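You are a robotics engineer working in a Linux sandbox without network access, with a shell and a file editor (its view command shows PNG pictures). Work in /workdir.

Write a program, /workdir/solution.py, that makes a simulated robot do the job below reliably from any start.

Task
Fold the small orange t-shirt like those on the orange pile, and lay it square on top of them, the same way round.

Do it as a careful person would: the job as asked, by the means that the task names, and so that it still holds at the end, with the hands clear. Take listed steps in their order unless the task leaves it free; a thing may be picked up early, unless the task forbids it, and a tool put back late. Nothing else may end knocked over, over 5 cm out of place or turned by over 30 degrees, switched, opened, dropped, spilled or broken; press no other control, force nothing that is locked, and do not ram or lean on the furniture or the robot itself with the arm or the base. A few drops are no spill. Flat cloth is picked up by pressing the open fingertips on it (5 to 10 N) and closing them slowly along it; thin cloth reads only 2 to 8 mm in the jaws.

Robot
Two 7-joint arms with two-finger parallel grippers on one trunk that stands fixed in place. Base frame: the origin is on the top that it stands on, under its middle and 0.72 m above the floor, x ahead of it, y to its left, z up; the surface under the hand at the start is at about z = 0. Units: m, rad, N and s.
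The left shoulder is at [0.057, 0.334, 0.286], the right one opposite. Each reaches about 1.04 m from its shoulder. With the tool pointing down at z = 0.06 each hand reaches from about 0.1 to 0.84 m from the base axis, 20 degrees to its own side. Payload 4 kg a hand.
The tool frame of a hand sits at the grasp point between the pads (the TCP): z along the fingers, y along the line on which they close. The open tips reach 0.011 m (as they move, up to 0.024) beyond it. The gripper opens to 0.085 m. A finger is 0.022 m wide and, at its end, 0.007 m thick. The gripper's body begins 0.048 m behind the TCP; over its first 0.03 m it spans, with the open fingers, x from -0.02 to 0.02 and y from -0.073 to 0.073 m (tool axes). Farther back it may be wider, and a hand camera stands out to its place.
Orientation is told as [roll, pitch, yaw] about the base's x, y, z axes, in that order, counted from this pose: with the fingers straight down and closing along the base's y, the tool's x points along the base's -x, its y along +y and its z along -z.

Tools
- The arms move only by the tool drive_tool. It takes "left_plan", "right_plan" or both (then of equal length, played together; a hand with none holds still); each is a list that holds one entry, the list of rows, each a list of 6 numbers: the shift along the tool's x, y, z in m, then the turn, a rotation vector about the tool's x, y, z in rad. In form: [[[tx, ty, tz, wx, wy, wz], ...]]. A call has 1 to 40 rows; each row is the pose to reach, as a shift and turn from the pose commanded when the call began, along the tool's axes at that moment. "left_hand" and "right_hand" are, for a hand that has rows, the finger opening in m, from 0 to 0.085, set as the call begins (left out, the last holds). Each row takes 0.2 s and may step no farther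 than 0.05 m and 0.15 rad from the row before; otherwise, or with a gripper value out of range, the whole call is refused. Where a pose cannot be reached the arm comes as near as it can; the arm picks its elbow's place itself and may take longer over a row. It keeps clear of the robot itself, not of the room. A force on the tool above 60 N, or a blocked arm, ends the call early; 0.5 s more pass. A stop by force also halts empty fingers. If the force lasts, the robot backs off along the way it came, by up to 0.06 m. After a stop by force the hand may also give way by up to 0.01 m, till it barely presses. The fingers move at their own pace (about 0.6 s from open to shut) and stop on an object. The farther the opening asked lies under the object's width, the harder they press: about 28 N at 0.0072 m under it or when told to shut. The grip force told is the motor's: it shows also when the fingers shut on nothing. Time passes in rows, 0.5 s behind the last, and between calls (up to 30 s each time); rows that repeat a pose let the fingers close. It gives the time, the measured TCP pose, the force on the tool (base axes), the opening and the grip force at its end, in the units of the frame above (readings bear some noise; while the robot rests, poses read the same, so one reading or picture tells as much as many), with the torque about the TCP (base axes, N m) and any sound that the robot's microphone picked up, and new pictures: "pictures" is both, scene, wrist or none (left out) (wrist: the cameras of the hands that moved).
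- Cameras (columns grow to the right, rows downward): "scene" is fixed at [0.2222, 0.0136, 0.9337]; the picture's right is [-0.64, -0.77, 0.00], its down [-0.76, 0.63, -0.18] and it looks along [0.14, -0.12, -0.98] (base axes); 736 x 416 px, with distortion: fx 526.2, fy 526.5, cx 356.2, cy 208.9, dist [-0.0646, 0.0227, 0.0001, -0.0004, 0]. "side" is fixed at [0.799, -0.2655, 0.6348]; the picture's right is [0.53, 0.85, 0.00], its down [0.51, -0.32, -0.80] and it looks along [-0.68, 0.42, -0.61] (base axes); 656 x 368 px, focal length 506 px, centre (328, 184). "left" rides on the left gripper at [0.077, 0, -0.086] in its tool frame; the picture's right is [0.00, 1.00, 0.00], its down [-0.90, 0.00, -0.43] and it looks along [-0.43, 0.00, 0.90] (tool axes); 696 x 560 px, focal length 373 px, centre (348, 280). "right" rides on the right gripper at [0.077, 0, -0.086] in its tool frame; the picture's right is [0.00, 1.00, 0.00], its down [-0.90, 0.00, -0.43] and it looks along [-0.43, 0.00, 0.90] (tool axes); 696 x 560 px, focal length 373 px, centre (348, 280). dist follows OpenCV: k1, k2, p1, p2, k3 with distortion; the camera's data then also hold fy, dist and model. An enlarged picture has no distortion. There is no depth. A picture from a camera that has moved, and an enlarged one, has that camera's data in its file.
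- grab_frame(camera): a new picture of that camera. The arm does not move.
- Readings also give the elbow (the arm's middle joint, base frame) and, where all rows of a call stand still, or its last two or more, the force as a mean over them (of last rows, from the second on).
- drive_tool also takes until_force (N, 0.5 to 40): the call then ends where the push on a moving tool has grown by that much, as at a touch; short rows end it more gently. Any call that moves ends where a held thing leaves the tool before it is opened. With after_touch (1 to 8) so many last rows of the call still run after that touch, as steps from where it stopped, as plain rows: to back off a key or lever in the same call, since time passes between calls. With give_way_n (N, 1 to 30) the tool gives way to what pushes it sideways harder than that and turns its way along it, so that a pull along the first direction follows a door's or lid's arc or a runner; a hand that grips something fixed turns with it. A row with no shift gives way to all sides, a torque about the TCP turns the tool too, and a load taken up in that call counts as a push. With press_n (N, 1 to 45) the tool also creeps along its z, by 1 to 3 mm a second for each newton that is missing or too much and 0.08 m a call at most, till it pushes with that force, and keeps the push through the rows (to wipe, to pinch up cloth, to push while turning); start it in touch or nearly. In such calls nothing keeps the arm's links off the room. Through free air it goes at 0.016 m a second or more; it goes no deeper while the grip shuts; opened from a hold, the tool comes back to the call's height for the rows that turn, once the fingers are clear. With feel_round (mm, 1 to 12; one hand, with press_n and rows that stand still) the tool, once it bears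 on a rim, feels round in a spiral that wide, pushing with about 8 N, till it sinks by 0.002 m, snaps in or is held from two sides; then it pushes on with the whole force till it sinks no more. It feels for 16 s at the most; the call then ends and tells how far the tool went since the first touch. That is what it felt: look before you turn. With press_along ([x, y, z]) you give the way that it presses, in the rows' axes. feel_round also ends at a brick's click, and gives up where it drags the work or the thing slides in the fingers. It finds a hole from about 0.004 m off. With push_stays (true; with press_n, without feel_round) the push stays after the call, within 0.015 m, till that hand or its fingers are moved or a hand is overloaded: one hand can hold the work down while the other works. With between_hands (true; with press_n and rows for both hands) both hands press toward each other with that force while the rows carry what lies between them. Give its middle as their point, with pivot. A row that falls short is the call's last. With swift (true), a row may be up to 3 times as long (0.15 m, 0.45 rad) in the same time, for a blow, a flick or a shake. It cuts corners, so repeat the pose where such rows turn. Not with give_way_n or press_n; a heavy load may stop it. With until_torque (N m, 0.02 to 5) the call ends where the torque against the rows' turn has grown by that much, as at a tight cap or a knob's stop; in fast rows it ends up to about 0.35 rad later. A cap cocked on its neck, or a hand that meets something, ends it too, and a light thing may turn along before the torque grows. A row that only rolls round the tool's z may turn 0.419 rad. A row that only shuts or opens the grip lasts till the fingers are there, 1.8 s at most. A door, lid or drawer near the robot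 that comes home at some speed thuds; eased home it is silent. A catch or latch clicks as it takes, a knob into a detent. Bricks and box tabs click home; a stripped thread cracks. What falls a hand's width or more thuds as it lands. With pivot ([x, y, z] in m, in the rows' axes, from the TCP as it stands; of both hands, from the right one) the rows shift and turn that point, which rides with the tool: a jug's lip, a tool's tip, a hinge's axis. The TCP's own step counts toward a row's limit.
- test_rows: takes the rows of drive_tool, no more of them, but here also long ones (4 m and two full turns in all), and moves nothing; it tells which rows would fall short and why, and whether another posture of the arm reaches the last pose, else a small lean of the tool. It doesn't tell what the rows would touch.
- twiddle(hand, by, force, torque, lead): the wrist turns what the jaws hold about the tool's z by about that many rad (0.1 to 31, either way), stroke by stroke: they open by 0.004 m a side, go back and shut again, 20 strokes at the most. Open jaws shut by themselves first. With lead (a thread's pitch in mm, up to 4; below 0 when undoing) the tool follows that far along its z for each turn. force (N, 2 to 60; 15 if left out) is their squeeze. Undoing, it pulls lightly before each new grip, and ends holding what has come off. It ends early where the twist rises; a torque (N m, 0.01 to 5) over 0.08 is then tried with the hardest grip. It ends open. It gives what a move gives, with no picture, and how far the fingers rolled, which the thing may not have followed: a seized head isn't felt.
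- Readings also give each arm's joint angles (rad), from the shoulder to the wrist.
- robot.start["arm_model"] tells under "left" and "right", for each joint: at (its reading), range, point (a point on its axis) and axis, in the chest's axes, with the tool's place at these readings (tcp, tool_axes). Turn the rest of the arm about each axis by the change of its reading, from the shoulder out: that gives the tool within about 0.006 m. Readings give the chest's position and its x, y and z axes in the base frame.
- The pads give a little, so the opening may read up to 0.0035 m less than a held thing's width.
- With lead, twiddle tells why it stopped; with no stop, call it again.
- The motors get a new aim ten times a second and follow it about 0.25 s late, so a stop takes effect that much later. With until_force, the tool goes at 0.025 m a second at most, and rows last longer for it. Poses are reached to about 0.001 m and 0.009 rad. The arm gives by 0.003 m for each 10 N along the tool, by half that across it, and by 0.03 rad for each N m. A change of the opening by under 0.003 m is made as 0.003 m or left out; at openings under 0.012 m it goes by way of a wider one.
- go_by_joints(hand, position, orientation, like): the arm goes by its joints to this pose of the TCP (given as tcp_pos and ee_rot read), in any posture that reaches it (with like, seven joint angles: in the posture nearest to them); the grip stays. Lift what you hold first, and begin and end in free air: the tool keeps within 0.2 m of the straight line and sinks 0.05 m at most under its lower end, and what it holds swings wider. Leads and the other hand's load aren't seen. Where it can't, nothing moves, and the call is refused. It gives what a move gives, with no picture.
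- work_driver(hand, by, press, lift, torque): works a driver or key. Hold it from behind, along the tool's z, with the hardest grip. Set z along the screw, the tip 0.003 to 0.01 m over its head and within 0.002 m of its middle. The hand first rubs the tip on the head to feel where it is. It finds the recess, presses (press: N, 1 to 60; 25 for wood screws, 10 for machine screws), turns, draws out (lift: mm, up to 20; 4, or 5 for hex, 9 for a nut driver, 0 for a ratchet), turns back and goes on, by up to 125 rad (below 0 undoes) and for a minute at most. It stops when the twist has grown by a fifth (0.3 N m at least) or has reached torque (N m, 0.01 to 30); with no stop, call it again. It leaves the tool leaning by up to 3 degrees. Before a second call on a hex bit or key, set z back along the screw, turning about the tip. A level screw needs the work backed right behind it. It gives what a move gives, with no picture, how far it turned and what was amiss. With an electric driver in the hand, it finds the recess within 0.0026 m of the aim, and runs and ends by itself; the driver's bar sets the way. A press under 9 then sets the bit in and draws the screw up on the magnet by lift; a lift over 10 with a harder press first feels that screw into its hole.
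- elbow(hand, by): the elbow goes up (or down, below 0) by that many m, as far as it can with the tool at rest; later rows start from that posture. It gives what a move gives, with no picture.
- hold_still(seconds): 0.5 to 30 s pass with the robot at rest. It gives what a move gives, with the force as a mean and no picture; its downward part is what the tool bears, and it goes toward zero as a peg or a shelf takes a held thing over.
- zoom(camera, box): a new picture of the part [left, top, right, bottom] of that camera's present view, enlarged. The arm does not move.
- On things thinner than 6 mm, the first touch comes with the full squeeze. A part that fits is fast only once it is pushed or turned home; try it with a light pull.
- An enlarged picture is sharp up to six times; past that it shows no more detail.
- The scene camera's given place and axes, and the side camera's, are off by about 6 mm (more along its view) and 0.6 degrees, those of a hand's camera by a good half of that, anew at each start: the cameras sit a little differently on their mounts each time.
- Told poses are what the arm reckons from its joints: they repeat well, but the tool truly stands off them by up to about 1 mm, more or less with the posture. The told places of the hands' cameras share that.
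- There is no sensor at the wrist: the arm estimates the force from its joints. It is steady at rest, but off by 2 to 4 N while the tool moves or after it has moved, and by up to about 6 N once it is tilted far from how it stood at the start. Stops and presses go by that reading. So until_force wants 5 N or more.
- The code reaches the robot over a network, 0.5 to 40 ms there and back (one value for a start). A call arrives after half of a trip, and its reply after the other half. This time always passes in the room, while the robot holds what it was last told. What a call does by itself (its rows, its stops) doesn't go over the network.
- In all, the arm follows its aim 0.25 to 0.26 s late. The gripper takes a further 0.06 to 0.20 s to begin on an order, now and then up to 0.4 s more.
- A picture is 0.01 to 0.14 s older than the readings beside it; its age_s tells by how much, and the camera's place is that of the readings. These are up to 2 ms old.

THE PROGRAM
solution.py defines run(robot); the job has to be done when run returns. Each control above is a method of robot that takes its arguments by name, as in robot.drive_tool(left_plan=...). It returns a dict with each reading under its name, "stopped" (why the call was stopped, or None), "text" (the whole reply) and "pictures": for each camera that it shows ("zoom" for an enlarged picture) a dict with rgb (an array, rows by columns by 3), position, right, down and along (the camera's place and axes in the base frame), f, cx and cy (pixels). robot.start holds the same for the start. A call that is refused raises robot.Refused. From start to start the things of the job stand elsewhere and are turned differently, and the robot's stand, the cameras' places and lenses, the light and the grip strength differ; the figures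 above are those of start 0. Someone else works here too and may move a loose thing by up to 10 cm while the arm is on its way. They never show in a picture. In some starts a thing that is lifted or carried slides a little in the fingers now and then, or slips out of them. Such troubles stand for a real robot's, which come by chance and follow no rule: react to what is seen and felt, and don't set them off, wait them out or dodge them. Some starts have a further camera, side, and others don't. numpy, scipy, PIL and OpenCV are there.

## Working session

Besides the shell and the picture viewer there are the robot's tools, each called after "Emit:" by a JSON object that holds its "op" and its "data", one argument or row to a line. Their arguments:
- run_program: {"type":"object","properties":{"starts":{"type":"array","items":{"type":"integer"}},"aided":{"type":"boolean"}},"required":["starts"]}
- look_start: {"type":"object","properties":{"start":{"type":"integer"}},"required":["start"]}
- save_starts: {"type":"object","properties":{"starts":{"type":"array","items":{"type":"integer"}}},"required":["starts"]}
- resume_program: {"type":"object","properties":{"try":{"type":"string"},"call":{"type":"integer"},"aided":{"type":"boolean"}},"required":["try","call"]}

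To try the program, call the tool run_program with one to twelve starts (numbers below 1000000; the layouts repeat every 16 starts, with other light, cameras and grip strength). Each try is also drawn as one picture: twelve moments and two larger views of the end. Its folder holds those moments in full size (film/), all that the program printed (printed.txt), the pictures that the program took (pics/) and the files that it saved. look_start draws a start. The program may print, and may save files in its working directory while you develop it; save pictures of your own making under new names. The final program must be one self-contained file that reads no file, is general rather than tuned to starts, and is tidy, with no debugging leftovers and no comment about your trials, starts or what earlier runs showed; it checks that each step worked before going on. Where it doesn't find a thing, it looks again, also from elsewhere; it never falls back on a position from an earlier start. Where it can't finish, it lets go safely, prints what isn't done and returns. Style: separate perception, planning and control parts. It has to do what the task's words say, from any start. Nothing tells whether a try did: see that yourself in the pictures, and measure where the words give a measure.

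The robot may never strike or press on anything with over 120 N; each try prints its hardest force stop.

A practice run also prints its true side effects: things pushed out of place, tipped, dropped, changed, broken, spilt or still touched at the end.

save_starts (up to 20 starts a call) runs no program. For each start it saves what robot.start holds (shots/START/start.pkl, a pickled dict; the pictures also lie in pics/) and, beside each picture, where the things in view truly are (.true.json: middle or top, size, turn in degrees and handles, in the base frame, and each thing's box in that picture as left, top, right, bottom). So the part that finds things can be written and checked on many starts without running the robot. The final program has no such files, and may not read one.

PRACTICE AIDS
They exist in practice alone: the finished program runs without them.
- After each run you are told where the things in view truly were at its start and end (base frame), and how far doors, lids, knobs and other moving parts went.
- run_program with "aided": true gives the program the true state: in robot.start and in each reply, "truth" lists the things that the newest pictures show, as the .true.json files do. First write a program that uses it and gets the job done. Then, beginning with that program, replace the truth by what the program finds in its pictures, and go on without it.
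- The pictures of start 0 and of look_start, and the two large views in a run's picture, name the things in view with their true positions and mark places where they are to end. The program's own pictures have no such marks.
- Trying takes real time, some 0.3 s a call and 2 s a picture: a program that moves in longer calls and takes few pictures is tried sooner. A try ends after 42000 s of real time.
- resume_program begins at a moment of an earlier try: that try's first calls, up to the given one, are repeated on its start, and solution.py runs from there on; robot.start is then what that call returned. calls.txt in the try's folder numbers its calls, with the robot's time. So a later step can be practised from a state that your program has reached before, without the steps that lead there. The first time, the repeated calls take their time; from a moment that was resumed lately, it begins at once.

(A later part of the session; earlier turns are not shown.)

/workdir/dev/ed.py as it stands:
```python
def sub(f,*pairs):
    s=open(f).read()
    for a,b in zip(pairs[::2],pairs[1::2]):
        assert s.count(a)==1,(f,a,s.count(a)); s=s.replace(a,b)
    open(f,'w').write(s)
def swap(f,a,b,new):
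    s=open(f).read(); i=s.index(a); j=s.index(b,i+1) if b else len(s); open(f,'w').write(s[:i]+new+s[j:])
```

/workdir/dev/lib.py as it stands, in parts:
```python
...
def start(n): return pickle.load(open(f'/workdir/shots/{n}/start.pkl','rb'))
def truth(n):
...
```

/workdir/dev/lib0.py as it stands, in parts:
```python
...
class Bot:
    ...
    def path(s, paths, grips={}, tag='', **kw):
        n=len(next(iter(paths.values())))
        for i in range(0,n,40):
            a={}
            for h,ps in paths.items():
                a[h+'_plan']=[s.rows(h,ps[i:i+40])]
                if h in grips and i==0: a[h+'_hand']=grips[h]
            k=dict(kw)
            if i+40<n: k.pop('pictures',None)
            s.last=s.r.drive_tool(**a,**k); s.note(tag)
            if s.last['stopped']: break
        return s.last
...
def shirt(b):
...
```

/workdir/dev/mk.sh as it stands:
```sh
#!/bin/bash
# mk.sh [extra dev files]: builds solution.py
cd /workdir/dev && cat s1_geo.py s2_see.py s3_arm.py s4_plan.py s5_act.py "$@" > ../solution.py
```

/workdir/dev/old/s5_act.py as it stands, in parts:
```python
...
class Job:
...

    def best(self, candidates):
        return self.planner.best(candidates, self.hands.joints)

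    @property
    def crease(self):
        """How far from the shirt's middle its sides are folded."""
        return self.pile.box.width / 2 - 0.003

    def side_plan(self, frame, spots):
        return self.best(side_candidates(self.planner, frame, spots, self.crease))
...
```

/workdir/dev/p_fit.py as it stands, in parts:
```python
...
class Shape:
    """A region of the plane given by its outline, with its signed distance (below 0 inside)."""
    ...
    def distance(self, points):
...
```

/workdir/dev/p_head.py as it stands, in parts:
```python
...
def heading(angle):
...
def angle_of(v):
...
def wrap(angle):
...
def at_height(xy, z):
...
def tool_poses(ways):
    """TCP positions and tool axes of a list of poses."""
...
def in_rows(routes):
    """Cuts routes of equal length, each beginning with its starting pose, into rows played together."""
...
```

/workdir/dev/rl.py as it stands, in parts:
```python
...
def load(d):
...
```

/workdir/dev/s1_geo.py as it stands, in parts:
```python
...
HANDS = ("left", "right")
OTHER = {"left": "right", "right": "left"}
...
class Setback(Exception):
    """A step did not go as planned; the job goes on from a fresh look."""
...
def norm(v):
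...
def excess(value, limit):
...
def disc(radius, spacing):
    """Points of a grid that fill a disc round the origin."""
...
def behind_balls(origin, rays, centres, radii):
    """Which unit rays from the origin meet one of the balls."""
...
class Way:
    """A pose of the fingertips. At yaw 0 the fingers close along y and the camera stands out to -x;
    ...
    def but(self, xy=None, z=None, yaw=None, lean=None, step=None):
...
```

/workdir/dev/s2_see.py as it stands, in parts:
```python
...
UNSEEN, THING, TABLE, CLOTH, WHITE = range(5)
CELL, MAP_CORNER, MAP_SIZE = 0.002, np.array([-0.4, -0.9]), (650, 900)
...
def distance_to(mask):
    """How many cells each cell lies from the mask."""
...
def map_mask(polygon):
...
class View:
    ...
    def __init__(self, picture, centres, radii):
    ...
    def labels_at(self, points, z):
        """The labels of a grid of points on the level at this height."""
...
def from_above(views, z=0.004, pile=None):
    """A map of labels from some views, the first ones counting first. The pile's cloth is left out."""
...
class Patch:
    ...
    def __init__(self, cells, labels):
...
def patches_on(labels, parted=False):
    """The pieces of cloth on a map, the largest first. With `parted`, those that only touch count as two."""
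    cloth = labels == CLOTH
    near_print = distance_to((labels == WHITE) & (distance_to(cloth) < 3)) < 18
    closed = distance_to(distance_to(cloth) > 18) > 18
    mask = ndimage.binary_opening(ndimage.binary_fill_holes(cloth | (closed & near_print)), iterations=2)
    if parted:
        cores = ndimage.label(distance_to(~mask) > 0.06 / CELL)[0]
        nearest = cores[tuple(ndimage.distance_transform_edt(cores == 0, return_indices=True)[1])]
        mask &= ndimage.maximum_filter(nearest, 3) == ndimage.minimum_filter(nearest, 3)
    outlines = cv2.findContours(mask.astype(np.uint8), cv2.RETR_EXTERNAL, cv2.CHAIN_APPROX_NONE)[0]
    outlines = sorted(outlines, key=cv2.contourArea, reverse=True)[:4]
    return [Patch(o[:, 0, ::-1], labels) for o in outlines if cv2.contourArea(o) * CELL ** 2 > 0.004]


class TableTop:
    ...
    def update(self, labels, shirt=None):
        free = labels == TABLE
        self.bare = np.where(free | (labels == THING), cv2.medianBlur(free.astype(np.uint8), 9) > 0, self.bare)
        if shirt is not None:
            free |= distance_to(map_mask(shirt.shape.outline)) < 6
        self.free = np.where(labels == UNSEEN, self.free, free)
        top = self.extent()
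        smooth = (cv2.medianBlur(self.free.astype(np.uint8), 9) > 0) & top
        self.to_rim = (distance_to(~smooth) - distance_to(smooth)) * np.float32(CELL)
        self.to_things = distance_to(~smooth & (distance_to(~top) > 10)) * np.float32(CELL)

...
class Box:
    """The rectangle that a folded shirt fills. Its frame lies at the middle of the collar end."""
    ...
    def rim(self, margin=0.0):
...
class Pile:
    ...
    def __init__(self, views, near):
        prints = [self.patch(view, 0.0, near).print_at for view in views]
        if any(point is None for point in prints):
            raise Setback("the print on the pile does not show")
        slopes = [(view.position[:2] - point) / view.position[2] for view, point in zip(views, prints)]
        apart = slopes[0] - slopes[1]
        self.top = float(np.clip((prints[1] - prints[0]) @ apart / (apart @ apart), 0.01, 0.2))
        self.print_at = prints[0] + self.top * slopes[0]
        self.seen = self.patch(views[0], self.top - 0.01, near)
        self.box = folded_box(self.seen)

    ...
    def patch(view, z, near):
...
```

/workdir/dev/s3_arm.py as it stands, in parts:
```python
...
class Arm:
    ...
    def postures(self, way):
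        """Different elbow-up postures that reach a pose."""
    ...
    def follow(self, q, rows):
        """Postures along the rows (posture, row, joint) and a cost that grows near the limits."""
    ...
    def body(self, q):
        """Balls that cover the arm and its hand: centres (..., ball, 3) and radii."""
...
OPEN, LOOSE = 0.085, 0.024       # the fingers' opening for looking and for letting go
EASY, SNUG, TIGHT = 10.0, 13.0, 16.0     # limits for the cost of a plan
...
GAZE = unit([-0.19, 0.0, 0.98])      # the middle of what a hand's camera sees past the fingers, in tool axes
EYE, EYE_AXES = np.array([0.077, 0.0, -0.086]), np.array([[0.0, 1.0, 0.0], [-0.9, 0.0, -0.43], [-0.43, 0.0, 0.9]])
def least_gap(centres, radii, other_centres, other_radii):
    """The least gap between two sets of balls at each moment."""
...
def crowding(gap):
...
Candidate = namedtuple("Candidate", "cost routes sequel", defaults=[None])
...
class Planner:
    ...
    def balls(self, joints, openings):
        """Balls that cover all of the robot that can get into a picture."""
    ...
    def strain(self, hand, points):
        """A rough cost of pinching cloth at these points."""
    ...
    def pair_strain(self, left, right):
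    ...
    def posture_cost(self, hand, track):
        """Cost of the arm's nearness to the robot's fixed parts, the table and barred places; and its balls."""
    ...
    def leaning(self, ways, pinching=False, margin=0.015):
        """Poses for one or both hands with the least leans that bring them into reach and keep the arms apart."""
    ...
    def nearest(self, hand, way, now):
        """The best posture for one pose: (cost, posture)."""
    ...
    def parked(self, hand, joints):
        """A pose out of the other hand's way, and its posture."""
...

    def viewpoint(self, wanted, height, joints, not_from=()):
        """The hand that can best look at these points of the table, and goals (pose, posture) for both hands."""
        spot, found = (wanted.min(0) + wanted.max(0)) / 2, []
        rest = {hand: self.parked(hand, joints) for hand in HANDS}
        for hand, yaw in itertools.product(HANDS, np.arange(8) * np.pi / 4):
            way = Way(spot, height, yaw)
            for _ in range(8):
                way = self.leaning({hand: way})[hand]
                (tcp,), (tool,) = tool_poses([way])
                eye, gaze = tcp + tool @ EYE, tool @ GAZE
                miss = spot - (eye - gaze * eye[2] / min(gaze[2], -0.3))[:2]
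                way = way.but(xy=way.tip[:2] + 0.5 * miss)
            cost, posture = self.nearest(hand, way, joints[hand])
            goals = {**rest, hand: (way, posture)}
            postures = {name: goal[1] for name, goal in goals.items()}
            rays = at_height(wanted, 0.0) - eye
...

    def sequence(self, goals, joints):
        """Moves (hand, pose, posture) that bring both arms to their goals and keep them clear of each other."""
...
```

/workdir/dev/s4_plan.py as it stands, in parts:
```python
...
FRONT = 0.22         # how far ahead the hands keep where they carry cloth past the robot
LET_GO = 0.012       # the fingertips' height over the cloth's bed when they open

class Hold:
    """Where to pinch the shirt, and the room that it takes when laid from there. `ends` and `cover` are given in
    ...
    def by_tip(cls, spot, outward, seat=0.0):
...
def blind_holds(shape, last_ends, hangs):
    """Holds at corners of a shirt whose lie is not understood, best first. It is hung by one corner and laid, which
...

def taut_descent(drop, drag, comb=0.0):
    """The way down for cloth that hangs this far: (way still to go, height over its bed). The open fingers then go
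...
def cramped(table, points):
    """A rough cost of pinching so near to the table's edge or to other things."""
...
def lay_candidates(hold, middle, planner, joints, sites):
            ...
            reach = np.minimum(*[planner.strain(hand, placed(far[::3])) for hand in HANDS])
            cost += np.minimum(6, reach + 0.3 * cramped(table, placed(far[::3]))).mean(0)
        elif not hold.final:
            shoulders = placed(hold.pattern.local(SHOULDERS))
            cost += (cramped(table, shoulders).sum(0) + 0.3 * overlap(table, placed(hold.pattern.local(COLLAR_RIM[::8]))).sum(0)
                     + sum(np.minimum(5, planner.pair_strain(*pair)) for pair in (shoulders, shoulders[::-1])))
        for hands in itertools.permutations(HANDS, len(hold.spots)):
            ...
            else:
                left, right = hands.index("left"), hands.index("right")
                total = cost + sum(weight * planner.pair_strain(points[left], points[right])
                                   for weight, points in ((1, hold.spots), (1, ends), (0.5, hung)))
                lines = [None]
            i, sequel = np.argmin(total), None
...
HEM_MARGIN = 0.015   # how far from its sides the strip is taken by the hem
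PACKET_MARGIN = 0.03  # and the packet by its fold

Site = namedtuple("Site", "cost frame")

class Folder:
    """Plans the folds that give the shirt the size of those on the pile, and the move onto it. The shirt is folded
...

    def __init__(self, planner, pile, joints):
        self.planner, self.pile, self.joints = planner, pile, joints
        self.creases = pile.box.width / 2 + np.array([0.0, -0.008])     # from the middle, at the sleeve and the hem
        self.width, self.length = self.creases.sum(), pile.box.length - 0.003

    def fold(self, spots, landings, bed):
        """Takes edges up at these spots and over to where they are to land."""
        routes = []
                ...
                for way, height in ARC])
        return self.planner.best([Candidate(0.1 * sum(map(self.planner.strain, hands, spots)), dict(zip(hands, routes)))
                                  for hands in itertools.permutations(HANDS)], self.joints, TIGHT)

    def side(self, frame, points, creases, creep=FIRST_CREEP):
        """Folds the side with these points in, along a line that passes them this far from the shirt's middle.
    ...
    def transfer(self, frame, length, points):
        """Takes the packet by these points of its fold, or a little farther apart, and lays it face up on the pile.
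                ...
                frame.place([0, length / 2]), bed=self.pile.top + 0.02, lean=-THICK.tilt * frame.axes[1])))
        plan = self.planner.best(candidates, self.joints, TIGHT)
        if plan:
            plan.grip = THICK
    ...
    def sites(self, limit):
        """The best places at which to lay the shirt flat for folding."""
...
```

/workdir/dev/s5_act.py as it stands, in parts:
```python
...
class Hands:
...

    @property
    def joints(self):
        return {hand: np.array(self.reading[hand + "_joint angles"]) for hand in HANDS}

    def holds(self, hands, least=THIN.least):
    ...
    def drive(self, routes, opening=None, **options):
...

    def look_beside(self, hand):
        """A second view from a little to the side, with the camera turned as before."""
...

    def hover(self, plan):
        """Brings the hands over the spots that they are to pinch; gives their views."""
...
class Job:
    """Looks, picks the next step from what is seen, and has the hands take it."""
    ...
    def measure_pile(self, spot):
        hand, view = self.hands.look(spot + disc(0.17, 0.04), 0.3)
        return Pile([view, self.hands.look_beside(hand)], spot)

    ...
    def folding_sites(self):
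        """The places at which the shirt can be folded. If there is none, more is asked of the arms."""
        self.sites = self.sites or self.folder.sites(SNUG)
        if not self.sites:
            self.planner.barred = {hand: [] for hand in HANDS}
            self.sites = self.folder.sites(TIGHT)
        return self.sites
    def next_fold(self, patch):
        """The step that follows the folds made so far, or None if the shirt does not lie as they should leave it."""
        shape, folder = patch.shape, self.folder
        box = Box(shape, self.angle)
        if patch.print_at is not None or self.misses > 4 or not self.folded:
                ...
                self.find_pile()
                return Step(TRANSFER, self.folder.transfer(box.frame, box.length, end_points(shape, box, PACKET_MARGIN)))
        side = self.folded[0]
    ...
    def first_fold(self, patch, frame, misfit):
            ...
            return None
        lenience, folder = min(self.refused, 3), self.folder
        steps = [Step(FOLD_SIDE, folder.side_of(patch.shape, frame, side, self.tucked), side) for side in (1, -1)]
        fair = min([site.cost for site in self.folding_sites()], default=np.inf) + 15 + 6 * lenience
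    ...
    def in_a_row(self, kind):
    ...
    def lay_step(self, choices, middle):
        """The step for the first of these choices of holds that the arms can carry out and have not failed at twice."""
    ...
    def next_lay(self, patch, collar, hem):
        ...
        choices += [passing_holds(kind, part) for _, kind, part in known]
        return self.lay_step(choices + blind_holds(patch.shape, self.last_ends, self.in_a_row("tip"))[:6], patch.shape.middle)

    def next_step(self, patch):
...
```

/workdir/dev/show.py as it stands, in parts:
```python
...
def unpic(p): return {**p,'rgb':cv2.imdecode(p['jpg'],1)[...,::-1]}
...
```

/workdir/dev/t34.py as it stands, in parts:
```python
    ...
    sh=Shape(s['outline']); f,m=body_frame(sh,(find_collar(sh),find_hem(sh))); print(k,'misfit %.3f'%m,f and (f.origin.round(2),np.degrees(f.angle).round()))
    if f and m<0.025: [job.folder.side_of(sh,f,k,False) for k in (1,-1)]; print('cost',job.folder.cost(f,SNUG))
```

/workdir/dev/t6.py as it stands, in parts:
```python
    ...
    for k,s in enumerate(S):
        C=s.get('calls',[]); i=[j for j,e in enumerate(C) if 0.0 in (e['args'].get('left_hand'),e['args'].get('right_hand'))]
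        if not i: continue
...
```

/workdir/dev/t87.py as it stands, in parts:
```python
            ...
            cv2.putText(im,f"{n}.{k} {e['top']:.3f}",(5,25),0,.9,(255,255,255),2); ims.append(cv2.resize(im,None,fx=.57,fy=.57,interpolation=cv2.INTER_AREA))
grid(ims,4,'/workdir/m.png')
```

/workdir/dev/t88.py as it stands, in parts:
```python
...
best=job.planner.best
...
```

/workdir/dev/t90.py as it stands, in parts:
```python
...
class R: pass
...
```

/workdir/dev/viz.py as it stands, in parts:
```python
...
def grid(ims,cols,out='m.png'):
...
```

```bash
cd /workdir/dev; export OMP_NUM_THREADS=1 OPENBLAS_NUM_THREADS=1; cat > e28.py <<'E'
from ed import *
sub('s2_see.py','''        free = labels == TABLE
        self.bare = np.where(free | (labels == THING), cv2.medianBlur(free.astype(np.uint8), 9) > 0, self.bare)
        if shirt is not None:
            free |= distance_to(map_mask(shirt.shape.outline)) < 6
        self.free = np.where(labels == UNSEEN, self.free, free)
''','''        free = labels == TABLE
        covered = np.zeros_like(free) if shirt is None else distance_to(map_mask(shirt.shape.outline)) < 6
        changed = (free | (labels == THING)) & (distance_to(covered) > 6)
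        self.bare = np.where(changed, cv2.medianBlur(free.astype(np.uint8), 9) > 0, self.bare)
        self.free = np.where(labels == UNSEEN, self.free, free | covered)
''',
'''        cores = ndimage.label(distance_to(~mask) > 0.06 / CELL)[0]
''','''        cores = max((ndimage.label(distance_to(~mask) > depth / CELL) for depth in (0.06, 0.04)), key=lambda c: c[1])[0]
''',
'''        prints = [self.patch(view, 0.0, near).print_at for view in views]
        if any(point is None for point in prints):
            raise Setback("the print on the pile does not show")
''','''        prints = [self.patch(view, 0.0, near).print_at for view in views]
        for view, point in zip(views, prints):
            if point is None or (view.labels_at(point + disc(0.055, 0.005)[None], 0.0) == UNSEEN).any():
                raise Setback("the print on the pile does not show in full")
''')
swap('s3_arm.py','    def viewpoint(self','    def sequence(self','''    def view_cost(self, hand, way, wanted, postures):
        """Cost of the points that a hand's camera does not see from this pose, and of the other arm's nearness."""
        (tcp,), (tool,) = tool_poses([way])
        eye = tcp + tool @ EYE
        rays = at_height(wanted, 0.0) - eye
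        x, y, z = EYE_AXES @ tool.T @ rays.T
        lost = (np.abs(x) > 0.88 * z) | (y < -0.72 * z) | (y > 0.7 * z) | behind_balls(
            eye, rays / norm(rays)[:, None], *self.balls(postures, dict.fromkeys(HANDS, OPEN)))
        gap = least_gap(*self.arms["left"].body(postures["left"]), *self.arms["right"].body(postures["right"]))
        return 15 * lost.mean() + crowding(gap - 0.015)

    def viewpoint(self, wanted, height, joints, not_from=()):
        """The hand that can best look at these points of the table, and goals (pose, posture) for both hands."""
        spot, found = (wanted.min(0) + wanted.max(0)) / 2, []
        rest = {hand: self.parked(hand, joints) for hand in HANDS}
        for hand, yaw in itertools.product(HANDS, np.arange(8) * np.pi / 4):
            way = Way(spot, height, yaw)
            for _ in range(8):
                way = self.leaning({hand: way})[hand]
                (tcp,), (tool,) = tool_poses([way])
                eye, gaze = tcp + tool @ EYE, tool @ GAZE
                miss = spot - (eye - gaze * eye[2] / min(gaze[2], -0.3))[:2]
                way = way.but(xy=way.tip[:2] + 0.5 * miss)
            cost, posture = self.nearest(hand, way, joints[hand])
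            goals = {**rest, hand: (way, posture)}
            cost += self.view_cost(hand, way, wanted, {name: goal[1] for name, goal in goals.items()})
            cost += 4 * (norm(eye[:2] - spot) / eye[2]) ** 2 + sum(20 * excess(0.15, norm(eye - used)) for used in not_from)
            found.append((cost, hand, goals))
        return min(found, key=lambda choice: choice[0])[1:]

    def beside(self, hand, here, wanted, joints):
        """A pose a little to the side of this one from which the camera, turned as before, also sees these points."""
        found = []
        for angle in np.arange(8) * np.pi / 4:
            way = here.but(xy=here.tip[:2] + 0.13 * heading(here.yaw + angle))
            track, (cost,) = self.arms[hand].follow(joints[hand][None], in_rows({hand: [here, way]})[hand])
            cost += self.posture_cost(hand, track)[0][0] + 0.5 * abs(np.cos(angle))
            found.append((cost + self.view_cost(hand, way, wanted, {**joints, hand: track[0, -1]}), way))
        return min(found, key=lambda choice: choice[0])[1]

''')
swap('s5_act.py','    def look_beside(self','    def hover(self','''    def look_beside(self, hand, wanted):
        """A second view of these points, from a little to the side."""
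        self.drive({hand: [self.planner.beside(hand, self.at[hand], wanted, self.joints)]})
        self.drive({hand: [self.at[hand]]}, pictures="wrist")
        return self.view(hand)

''')
sub('s5_act.py','self.hands.look_beside(hand)]','self.hands.look_beside(hand, spot + disc(0.12, 0.03))]',
'''        return self.lay_step(choices + blind_holds(patch.shape, self.last_ends, self.in_a_row("tip"))[:6], patch.shape.middle)
''','''        choices += blind_holds(patch.shape, self.last_ends, self.in_a_row("tip"))[:6] + [inner_holds(patch.shape, self.planner)]
        return self.lay_step(choices, patch.shape.middle)
''',
'''        shape, folder = patch.shape, self.folder
        box = Box''','''        shape, folder = patch.shape, self.folder(TWISTS)
        box = Box''',
'self.folder.transfer(box.frame','self.folder(TWISTS).transfer(box.frame',
'''    @property
    def folder(self):
        return Folder(self.planner, self.pile, self.hands.joints)
''','''    def folder(self, twists=()):
        return Folder(self.planner, self.pile, self.hands.joints, twists)
''','self.folder.sites(SNUG)','self.folder().sites(SNUG)','self.folder.sites(TIGHT)','self.folder().sites(TIGHT)',
'min(self.refused, 3), self.folder\n','min(self.refused, 3), self.folder()\n')
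sub('s4_plan.py','''def taut_descent(''','''def inner_holds(shape, planner):
    """Holds at the spot of the shirt that is easiest to reach, for when its corners are not."""
    spots = shape.middle + disc(0.25, 0.02)
    cost = np.minimum(*[planner.strain(hand, spots) for hand in HANDS]) + cramped(planner.table, spots)
    spot = spots[np.argmin(cost + 1000 * excess(shape.distance(spots), -0.02) + norm(spots - shape.middle))]
    return [Hold.by_tip(spot, axis) for axis in np.eye(2)]


def taut_descent(''',
'''            cost += np.minimum(6, reach + 0.3 * cramped(table, placed(far[::3]))).mean(0)
''','''            cost += np.minimum(6, reach + 0.3 * cramped(table, placed(far[::3]))).mean(0)
            if len(hold.spots) == 1:
                both = placed(np.array([[0.0, 0.0], [0.0, 0.42]]))
                cost += 0.5 * np.minimum(planner.pair_strain(*both), planner.pair_strain(*both[::-1]))
''',
'''                left, right = hands.index("left"), hands.index("right")
''','''                left, right = hands.index("left"), hands.index("right")
                if hold.pattern is None and hold.spots[right, 1] - hold.spots[left, 1] > CROSSING:
                    continue
''',
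'''LET_GO = 0.012 ''','''CROSSING = 0.225     # how far the hands may cross for two corners that are taken blind
LET_GO = 0.012 ''',
'''PACKET_MARGIN = 0.03  # and the packet by its fold
''','''PACKET_MARGIN = 0.03  # and the packet by its fold
TWISTS = (-0.2, 0.2, -0.4, 0.4)      # turns of the hands about their own axes that may free the wrists from their limits
''',
'''    def __init__(self, planner, pile, joints):
        self.planner, self.pile, self.joints = planner, pile, joints
''','''    def __init__(self, planner, pile, joints, twists):
        self.planner, self.pile, self.joints, self.twists = planner, pile, joints, twists
''',
'''    def fold(self, spots, landings, bed):
''','''    def best(self, candidates):
        """The best plan, with the hands twisted if there is no other."""
        twisted = [Candidate(cost + 12 * abs(twist), {hand: [way.but(yaw=way.yaw + twist) for way in route]
                                                      for hand, route in routes.items()})
                   for cost, routes, _ in candidates for twist in self.twists]
        return self.planner.best(candidates, self.joints, TIGHT) or self.planner.best(twisted, self.joints, TIGHT)

    def fold(self, spots, landings, bed):
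''',
'''        return self.planner.best([Candidate(0.1 * sum(map(self.planner.strain, hands, spots)), dict(zip(hands, routes)))
                                  for hands in itertools.permutations(HANDS)], self.joints, TIGHT)
''','''        return self.best([Candidate(0.1 * sum(map(self.planner.strain, hands, spots)), dict(zip(hands, routes)))
                          for hands in itertools.permutations(HANDS)])
''',
'plan = self.planner.best(candidates, self.joints, TIGHT)\n        if plan:','plan = self.best(candidates)\n        if plan:')
E
mkdir -p old/b021; python e28.py; sed -i 's/job\.folder\b\([^(]\)/job.folder()\1/g; s/job\.folder$/job.folder()/' t34.py t84.py t49.py t33.py t88.py; grep -n "folder" s5_act.py t34.py t84.py; python t88.py 2>&1 | grep -v '^    '; python t90.py '021*12[25]*'
```

```text
s5_act.py:307:    def folder(self, twists=()):
s5_act.py:317:        self.sites = self.sites or self.folder().sites(SNUG)
s5_act.py:320:            self.sites = self.folder().sites(TIGHT)
s5_act.py:325:        shape, folder = patch.shape, self.folder(TWISTS)
s5_act.py:332:                return Step(FOLD_HEM, folder.hem(box.frame, end_points(shape, box, HEM_MARGIN)))
s5_act.py:333:            if abs(box.length - folder.length) < 0.022 and -0.016 < wider < 0.028:
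s5_act.py:335:                return Step(TRANSFER, self.folder(TWISTS).transfer(box.frame, box.length, end_points(shape, box, PACKET_MARGIN)))
s5_act.py:337:        frame, crease = half_folded(shape, self.angle, side, folder.width / 2) or (None, None)
s5_act.py:340:            return Step(FOLD_SIDE, folder.side_of(shape, frame, -side, self.tucked, crease), -side)
s5_act.py:348:        lenience, folder = min(self.refused, 3), self.folder()
s5_act.py:349:        steps = [Step(FOLD_SIDE, folder.side_of(patch.shape, frame, side, self.tucked), side) for side in (1, -1)]
s5_act.py:352:                or folder.cost(frame, SNUG + 1 + lenience) >= fair:
t34.py:21:    if f and m<0.025: [job.folder().side_of(sh,f,k,False) for k in (1,-1)]; print('cost',job.folder().cost(f,SNUG))
t84.py:6:    job,s=job_from('../runs/'+d,k); t=time.time(); sites=sorted(job.folding_sites(),key=lambda s:s.cost); F=job.folder(); out=[]
252 0.18104781858071578 8.01380842499998
  plan None
  plan 5.0
Step(name='lay it on the pile', plan=<lib.Plan object at 0x7fc6a6148270>, detail=None)
1221 10>X [120, 27] | 36>36 [120, 103] | 35?>34? [120, 120] | 35?>35? [120, 120] | 35?>35 [120, 120] | 36>35 [120, 106] | 23>X [110, 34] | 40>40 [120, 120] | 36?>35? [120, 120] | 36>35 [120, 120] | 160?>X [120, 5]
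1253 33>33 [120, 120] | 35>35 [120, 120] | 104>103 [120, 120]
```

```bash
cd /workdir/dev; export OMP_NUM_THREADS=1 OPENBLAS_NUM_THREADS=1; cat > t91.py <<'E'
"""t91.py dirs: rebuilds the table map from the logged views"""
from t90 import *
from types import SimpleNamespace as NS
ims=[]
for d in sys.argv[1:]:
    L=load('../runs/'+d); n=int(d.split('start')[1]); r=R(); r.start={**[e for e in L if e['kind']=='start'][0]['r'],'pictures':start(n%16)['pictures']}
    job=Job(r); views=[]; areas=[]
    for e in L:
        if e['kind']=='call':
            hs=[h for h in HANDS if h in e['pics']]
            if e['args'].get('pictures')=='wrist' and len(hs)==1 and e['args'].get(hs[0]+'_hand')==OPEN: views.insert(0,(e,hs[0]))
            elif e['name']=='drive_tool' and e['args'].get('pictures')!='wrist' and (e['args'].get('left_hand')==0 or e['args'].get('right_hand')==0): views=[]
        if e['kind']=='pile':
            views=[]
            if e['box'] and not job.pile: job.pile=NS(top=e['top'],box=Box(Shape(e['outline']),e['box'][1]))
        if e['kind']=='seen' and views and e['angle'] is None:
            V=[]
            for c,h in views[:3]: job.hands.reading={**c['r'],'pictures':{h:unpic(c['pics'][h])}}; V.append(job.hands.view(h))
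            job.table.update(from_above(V,pile=job.pile),NS(shape=Shape(e['outline']))); views=[]
            areas.append(f"{(job.table.to_rim>0).sum()*CELL**2:.2f}/{np.unpackbits(e['free']).sum()*CELL**2:.2f}"); last=e
    print(d,*areas,flush=True)
    im=np.repeat((job.table.to_rim>0)[...,None]*np.uint8(160),3,2); px=lambda p:((np.asarray(p)[...,:2]-MAP_CORNER)/CELL)[...,::-1].astype('i4')
    cv2.polylines(im,[px(last['outline'])],True,(0,120,255),2); cv2.polylines(im,[px(job.pile.box.rim())],True,(0,0,255),2)
    ims.append(cv2.resize(np.ascontiguousarray(im[::-1,::-1][60:650,50:850]),None,fx=.5,fy=.5,interpolation=cv2.INTER_AREA))
grid(ims,4,'/workdir/m.png')
E
python t91.py 021_start1205 021_start1237 021_start1215 021_start1209
```

```text
021_start1205 0.65/0.63 0.65/0.63 0.65/0.63 0.66/0.64 0.64/0.65 0.64/0.64 0.63/0.63 0.63/0.63 0.64/0.64 0.64/0.64 0.65/0.65 0.65/0.65 0.64/0.34 0.65/0.24 0.65/0.24 0.65/0.24 0.65/0.24 0.65/0.24 0.65/0.24 0.65/0.24 0.65/0.24 0.65/0.24 0.65/0.24
021_start1237 0.65/0.59 0.66/0.65 0.65/0.65 0.64/0.64 0.64/0.63 0.63/0.45 0.63/0.63 0.63/0.63 0.65/0.65 0.64/0.64 0.65/0.66 0.64/0.64 0.64/0.64 0.65/0.65 0.65/0.65 0.64/0.64
021_start1215 0.61/0.59 0.62/0.59 0.62/0.59 0.62/0.61 0.61/0.60 0.61/0.60 0.61/0.60 0.62/0.61 0.62/0.61 0.61/0.60 0.62/0.61 0.62/0.61 0.62/0.62 0.62/0.61 0.61/0.60
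021_start1209 0.58/0.58 0.62/0.59 0.62/0.60 0.62/0.62 0.65/0.64 0.65/0.64 0.65/0.64 0.65/0.64 0.66/0.65 0.65/0.64 0.65/0.65 0.65/0.65 0.66/0.65 0.66/0.66 0.66/0.66 0.66/0.66 0.66/0.66 0.66/0.66 0.66/0.66 0.66/0.65 0.66/0.65
```

View /workdir/m.png

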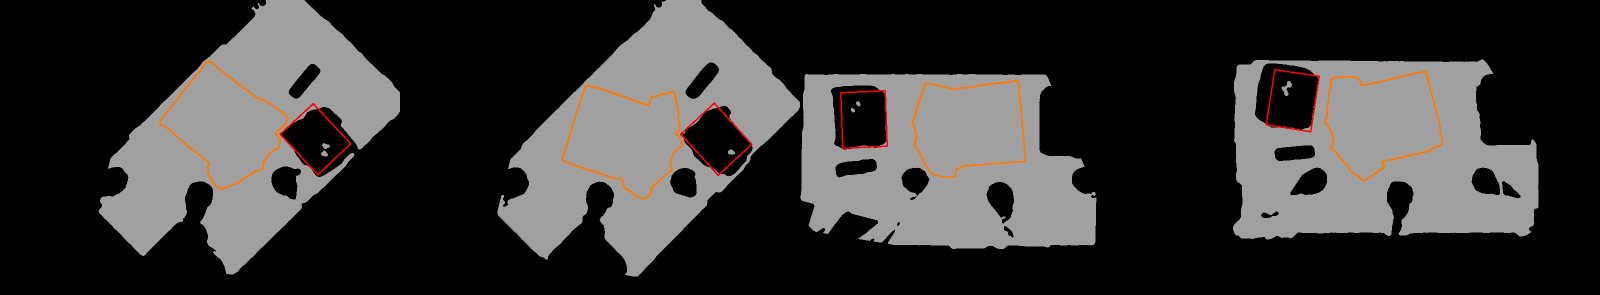

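```bash
cd /workdir/dev; export OMP_NUM_THREADS=1 OPENBLAS_NUM_THREADS=1; python - <<'E'
from show import *
L=load('../runs/021_start1237'); e=[e for e in L if e['kind']=='pile'][-1]
for t in e['truth']: print({k:v for k,v in t.items() if k not in('box',)})
E
cat t37.py | head -20; python t68.py 021 1104 1203 1207 1209 1210 1211 1215 1231 1237 | cut -c1-170
```

```text
{'name': 'small orange t-shirt', 'centre': [0.209, -0.461, 0.054], 'corners': [[0.079, -0.479, 0.067], [0.209, -0.596, 0.067], [0.36, -0.446, 0.042], [0.2, -0.326, 0.034]], 'top_z': 0.078, 'own_corners': [[0.23, -0.381, 0.055], [0.308, -0.439, 0.048], [0.217, -0.386, 0.055], [0.228, -0.394, 0.058]], 'lies_open': 0.29, 'neck': [0.289, -0.38, 0.042]}
{'name': 'folded orange t-shirt', 'centre': [0.218, -0.47, 0.031], 'size': [0.189, 0.229, 0.021], 'yaw': -46.0, 'tilt': 0, 'foot_top_z': [0.021, 0.042]}
{'name': 'folded orange t-shirt', 'centre': [0.225, -0.46, 0.01], 'size': [0.189, 0.229, 0.021], 'yaw': -49.0, 'tilt': 0, 'foot_top_z': [-0.002, 0.022]}
{'name': 'clothes brush', 'centre': [0.449, -0.4, 0.015], 'size': [0.135, 0.042, 0.03], 'yaw': -39.0, 'tilt': 0, 'foot_top_z': [0.0, 0.03]}
"""t37.py batch starts: truth in the frame of the top pile shirt after each first transfer"""
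from t36 import *
def pile_frame(T,hint):
    t=max([t for t in T if 'folded' in t['name']],key=lambda t:t['centre'][2]); a=np.radians(t['yaw']); a+=np.pi*(np.cos(a-hint)<0)
    return Frame(t['centre'][:2],a),t
if __name__=='__main__':
  for i,n in enumerate(sys.argv[2:]):
    for k,s,S,before,after,pics in transfers(f'../runs/{sys.argv[1]}_start{n}'):
        if not after: continue
        T0=load(f'../runs/{sys.argv[1]}_start{n}')[0]['r']['truth']; F,t=pile_frame(T0,before['box'][1] if n!='1' else -np.pi/2); m=[t for t in after['truth'] if 'small' in t['name']][0]
        B=Frame(*before['box'][:2]); w,l=before['box'][2:4]; mm=lambda v:np.round(1000*np.asarray(v)).astype(int).tolist()
        print(n,'MEAS mid',mm(F.local(B.place([0,l/2]))),'%.0f°'%np.degrees(wrap(B.angle-F.angle)),mm([w,l,before['top']]),'print',mm(F.local(before['print_at'])),'| SHIRT mid',mm(F.local(m['centre'][:2])),'corners',mm(F.local(np.array(m['corners'])[:,:2])),'topz',m['top_z'],'neck',mm(F.local(m['neck'][:2])),'print',mm(F.local(after['print_at'])),'top',mm(after['top']),'rel',[mm(F.local(r[-1,:2])) for r in s['routes'].values()])
1104 over collar,fold [7, -7] extremes in true frame x [-96, 92] y [-120, 109] pile [186, 227] [-110, 117]
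1203 over collar,fold [4, -3] extremes in true frame x [-97, 88] y [-115, 110] pile [186, 223] [-112, 112]
1207 over collar,fold [-1, 2] extremes in true frame x [-100, 92] y [-112, 118] pile [186, 224] [-110, 114]
1209 over collar,fold [5, 1] extremes in true frame x [-122, 106] y [-120, 117] pile [188, 226] [-110, 116]
1209 over collar,fold [0, -3] extremes in true frame x [-106, 89] y [-116, 110] pile [188, 227] [-116, 111]
1210 over collar,fold [9, -11] extremes in true frame x [-77, 109] y [-132, 98] pile [185, 227] [-120, 107]
1211 over collar,fold [12, 2] extremes in true frame x [-90, 89] y [-126, 113] pile [184, 224] [-112, 111]
1215 over collar,fold [9, -4] extremes in true frame x [-88, 98] y [-124, 111] pile [184, 223] [-108, 114]
1215 over collar,fold [17, 0] extremes in true frame x [-98, 106] y [-128, 114] pile [185, 223] [-109, 113]
1231 over collar,fold [9, -4] extremes in true frame x [-107, 89] y [-122, 109] pile [187, 224] [-110, 114]
1237 over collar,fold [10, -2] extremes in true frame x [-92, 117] y [-118, 110] pile [185, 223] [-112, 110]
{'name': 'folded orange t-shirt', 'centre': [0.218, -0.47, 0.031], 'size': [0.189, 0.229, 0.021], 'yaw': -46.0, 'tilt': 0, 'foot_top_z': [0.021, 0.042]}
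```

```bash
cd /workdir/dev; export OMP_NUM_THREADS=1 OPENBLAS_NUM_THREADS=1; cat fakerun.py; cat > c1.py <<'E'
CAP, MINUTES, TAKE_OFF = 50, 250, True
def configure(job, key):
    pass
E
./mk.sh wrap.py c1.py; (timeout 500 python fakerun.py 5 4 > /tmp/f5.txt 2>&1 & CREEP=0.0 UP=1 AT=195,.3,.22 timeout 500 python fakerun.py 0 6 > /tmp/f0.txt 2>&1; wait); tail -5 /tmp/f5.txt /tmp/f0.txt
```

```text
import sys,os; sys.path.insert(0,'/workdir/dev')
import sim
n=int(sys.argv[1]); os.makedirs(f'/tmp/fr{n}',exist_ok=True); os.chdir(f'/tmp/fr{n}')
if os.path.exists('log.pkl'): os.remove('log.pkl')
G={}; exec(compile(open('/workdir/solution.py').read(),'solution','exec'),G)
r=sim.Sim(n); r.single=True
ns=G['Job'].next_step
def spy(self,patch):
    s=ns(self,patch); r.single=s.name=='lay it out'; return s
G['Job'].next_step=spy
G['FIRST_CREEP']=G['SECOND_CREEP']=G['HEM_CREEP']=float(os.environ.get('CREEP',0.0)); G['CAP']=int(sys.argv[2]); G['run'](r); print(n,r.t,r.warn[:4])tail: option used in invalid context -- 5
```

```bash
cd /workdir/dev; export OMP_NUM_THREADS=1 OPENBLAS_NUM_THREADS=1; cat /tmp/f5.txt /tmp/f0.txt; cat > t92.py <<'E'
"""t92.py: the two looks at the pile in every layout"""
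from show import *
class R: pass
for n in range(16):
    st=start(n); r=R(); r.start=st; job=Job(r); P=job.planner; T=[t for t in truth(n) if 'folded' in t['name']]; out=[]
    for sh in job.SHIFTS:
        spot=np.array(T[0]['centre'][:2])+sh; hand,goals=P.viewpoint(spot+disc(.17,.04),.3,job.hands.joints); J={h:g[1] for h,g in goals.items()}; here=goals[hand][0]
        w=P.beside(hand,here,spot+disc(.12,.03),J); tr,c=P.arms[hand].follow(J[hand][None],in_rows({hand:[here,w]})[hand])
        gap=least_gap(*P.arms[hand].body(tr[0]),*P.arms[OTHER[hand]].body(J[OTHER[hand]]))
        out.append('%s %4.0f v%.1f/%.1f c%.1f gap %.0f/%.0f lean %.1f'%(hand[0],np.degrees(wrap(angle_of(w.tip-here.tip)-here.yaw)),P.view_cost(hand,here,spot+disc(.12,.03),J),P.view_cost(hand,w,spot+disc(.12,.03),{**J,hand:tr[0,-1]}),c[0]+P.posture_cost(hand,tr)[0][0],1000*gap[0],1000*gap.min(),norm(here.lean)))
    print(n,' | '.join(out),flush=True)
E
python t92.py
```

```text
tip | ends | tip | ends
5 142.65815329416765 []
hem | S | S | H | T | p -13 and -1, l 90, o 56, s 35, turned 2 | off
0 243.55871609696084 ['collide -0.004', 'collide -0.008', 'collide -0.008', 'collide -0.004']
0 l   90 v0.0/0.0 c0.0 gap 594/579 lean 0.0 | l   90 v0.0/0.0 c0.0 gap 606/602 lean 0.0 | l   90 v0.0/0.0 c0.0 gap 574/538 lean 0.0
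1 r  -90 v0.0/0.1 c0.0 gap 31/26 lean 0.3 | l   90 v0.0/0.0 c0.0 gap 573/572 lean 0.0 | r  -90 v0.0/0.0 c0.0 gap 41/39 lean 0.2
2 l   90 v0.0/0.0 c0.0 gap 449/412 lean 0.0 | l   90 v0.0/0.0 c0.0 gap 461/447 lean 0.0 | l   90 v0.0/0.0 c0.0 gap 566/566 lean 0.0
3 l   90 v0.0/0.0 c0.0 gap 590/578 lean 0.0 | l   90 v0.0/0.0 c0.0 gap 602/598 lean 0.0 | r   90 v0.0/0.0 c0.0 gap 87/87 lean 0.3
4 l  -90 v0.0/0.0 c0.0 gap 572/570 lean 0.0 | l  -90 v0.0/0.0 c0.0 gap 579/576 lean 0.0 | l  -90 v0.0/0.0 c0.0 gap 567/565 lean 0.0
5 r  -90 v0.0/0.0 c0.0 gap 424/424 lean 0.0 | r   90 v0.0/0.0 c0.0 gap 585/567 lean 0.0 | r  -90 v0.0/0.0 c0.0 gap 592/592 lean 0.0
6 l   90 v0.0/0.0 c0.0 gap 525/525 lean 0.0 | r   90 v0.0/0.0 c0.0 gap 94/94 lean 0.4 | l   90 v0.0/0.0 c0.0 gap 577/577 lean 0.0
7 r  -90 v0.0/1.4 c0.0 gap 27/21 lean 0.3 | l   90 v0.0/0.0 c0.0 gap 584/581 lean 0.0 | r  -90 v0.0/0.0 c0.0 gap 38/32 lean 0.2
8 r  -90 v0.0/0.0 c0.0 gap 63/54 lean 0.3 | l   90 v0.0/0.0 c0.0 gap 516/516 lean 0.0 | r  -90 v0.0/0.0 c0.0 gap 74/67 lean 0.2
9 l  -90 v0.0/0.0 c0.0 gap 574/574 lean 0.0 | l  -90 v0.0/0.0 c0.0 gap 584/584 lean 0.0 | l  -90 v0.0/0.0 c0.0 gap 563/557 lean 0.0
10 l   90 v0.0/0.0 c0.0 gap 565/565 lean 0.0 | l   90 v0.0/0.0 c0.0 gap 570/570 lean 0.0 | l   90 v0.0/0.0 c0.0 gap 563/563 lean 0.0
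11 r  -90 v0.0/0.0 c0.0 gap 60/49 lean 0.2 | r  -90 v0.0/0.0 c0.0 gap 57/38 lean 0.3 | l   90 v0.0/0.0 c0.0 gap 538/538 lean 0.0
12 l  -90 v0.0/0.0 c0.0 gap 582/581 lean 0.0 | l   90 v0.0/0.0 c0.0 gap 589/585 lean 0.0 | l  -90 v0.0/0.0 c0.0 gap 574/532 lean 0.0
13 l   90 v0.0/0.0 c0.0 gap 577/571 lean 0.0 | l   90 v0.0/0.0 c0.0 gap 587/584 lean 0.0 | r   90 v0.0/0.0 c0.0 gap 94/94 lean 0.3
14 l  -90 v0.0/0.0 c0.0 gap 590/576 lean 0.0 | l   90 v0.0/0.0 c0.0 gap 594/585 lean 0.0 | l  -90 v0.0/0.0 c0.0 gap 568/530 lean 0.0
15 l   90 v0.0/0.0 c0.0 gap 566/566 lean 0.0 | l   90 v0.0/0.0 c0.0 gap 574/574 lean 0.0 | l   90 v0.0/0.0 c0.0 gap 560/560 lean 0.0
```

```bash
cd /workdir/dev; export OMP_NUM_THREADS=1 OPENBLAS_NUM_THREADS=1; python - <<'E'
from ed import *
sub('s3_arm.py','return 15 * lost.mean() + crowding(gap - 0.015)','return 15 * lost.mean() + crowding(gap - 0.015) + 5 * excess(0.15, gap)')
E
python t92.py | cut -c1-150; ./mk.sh wrap.py c1.py; timeout 400 python fakerun.py 9 3; mkdir -p old/b022; cp s?_*.py old/b022
```

```text
0 l   90 v0.0/0.0 c0.0 gap 594/579 lean 0.0 | l   90 v0.0/0.0 c0.0 gap 606/602 lean 0.0 | l   90 v0.0/0.0 c0.0 gap 574/538 lean 0.0
1 l   90 v0.0/0.0 c0.0 gap 568/568 lean 0.0 | l   90 v0.0/0.0 c0.0 gap 573/572 lean 0.0 | l   90 v0.0/0.0 c0.0 gap 564/561 lean 0.0
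2 l   90 v0.0/0.0 c0.0 gap 449/412 lean 0.0 | l   90 v0.0/0.0 c0.0 gap 461/447 lean 0.0 | l   90 v0.0/0.0 c0.0 gap 566/566 lean 0.0
3 l   90 v0.0/0.0 c0.0 gap 590/578 lean 0.0 | l   90 v0.0/0.0 c0.0 gap 602/598 lean 0.0 | l  -90 v0.0/0.0 c0.0 gap 570/520 lean 0.0
4 l  -90 v0.0/0.0 c0.0 gap 572/570 lean 0.0 | l  -90 v0.0/0.0 c0.0 gap 579/576 lean 0.0 | l  -90 v0.0/0.0 c0.0 gap 567/565 lean 0.0
5 r  -90 v0.0/0.0 c0.0 gap 424/424 lean 0.0 | r   90 v0.0/0.0 c0.0 gap 585/567 lean 0.0 | r  -90 v0.0/0.0 c0.0 gap 592/592 lean 0.0
6 l   90 v0.0/0.0 c0.0 gap 525/525 lean 0.0 | l   90 v0.0/0.0 c0.0 gap 433/417 lean 0.0 | l   90 v0.0/0.0 c0.0 gap 577/577 lean 0.0
7 l   90 v0.0/0.0 c0.0 gap 575/569 lean 0.0 | l   90 v0.0/0.0 c0.0 gap 584/581 lean 0.0 | l   90 v0.0/0.0 c0.0 gap 568/557 lean 0.0
8 l   90 v0.0/0.0 c0.0 gap 482/482 lean 0.0 | l   90 v0.0/0.0 c0.0 gap 516/516 lean 0.0 | l   90 v0.0/0.0 c0.0 gap 524/524 lean 0.0
9 l  -90 v0.0/0.0 c0.0 gap 574/574 lean 0.0 | l  -90 v0.0/0.0 c0.0 gap 584/584 lean 0.0 | l  -90 v0.0/0.0 c0.0 gap 563/557 lean 0.0
10 l   90 v0.0/0.0 c0.0 gap 565/565 lean 0.0 | l   90 v0.0/0.0 c0.0 gap 570/570 lean 0.0 | l   90 v0.0/0.0 c0.0 gap 563/563 lean 0.0
11 l   90 v0.0/0.0 c0.0 gap 581/568 lean 0.0 | l   90 v0.0/0.0 c0.0 gap 593/585 lean 0.0 | l   90 v0.0/0.0 c0.0 gap 538/538 lean 0.0
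12 l  -90 v0.0/0.0 c0.0 gap 582/581 lean 0.0 | l   90 v0.0/0.0 c0.0 gap 589/585 lean 0.0 | l  -90 v0.0/0.0 c0.0 gap 574/532 lean 0.0
13 l   90 v0.0/0.0 c0.0 gap 577/571 lean 0.0 | l   90 v0.0/0.0 c0.0 gap 587/584 lean 0.0 | l   90 v0.0/0.0 c0.0 gap 568/558 lean 0.0
14 l  -90 v0.0/0.0 c0.0 gap 590/576 lean 0.0 | l   90 v0.0/0.0 c0.0 gap 594/585 lean 0.0 | l  -90 v0.0/0.0 c0.0 gap 568/530 lean 0.0
15 l   90 v0.0/0.0 c0.0 gap 566/566 lean 0.0 | l   90 v0.0/0.0 c0.0 gap 574/574 lean 0.0 | l   90 v0.0/0.0 c0.0 gap 560/560 lean 0.0
tip | ends | tip
9 119.9121833211634 []
```

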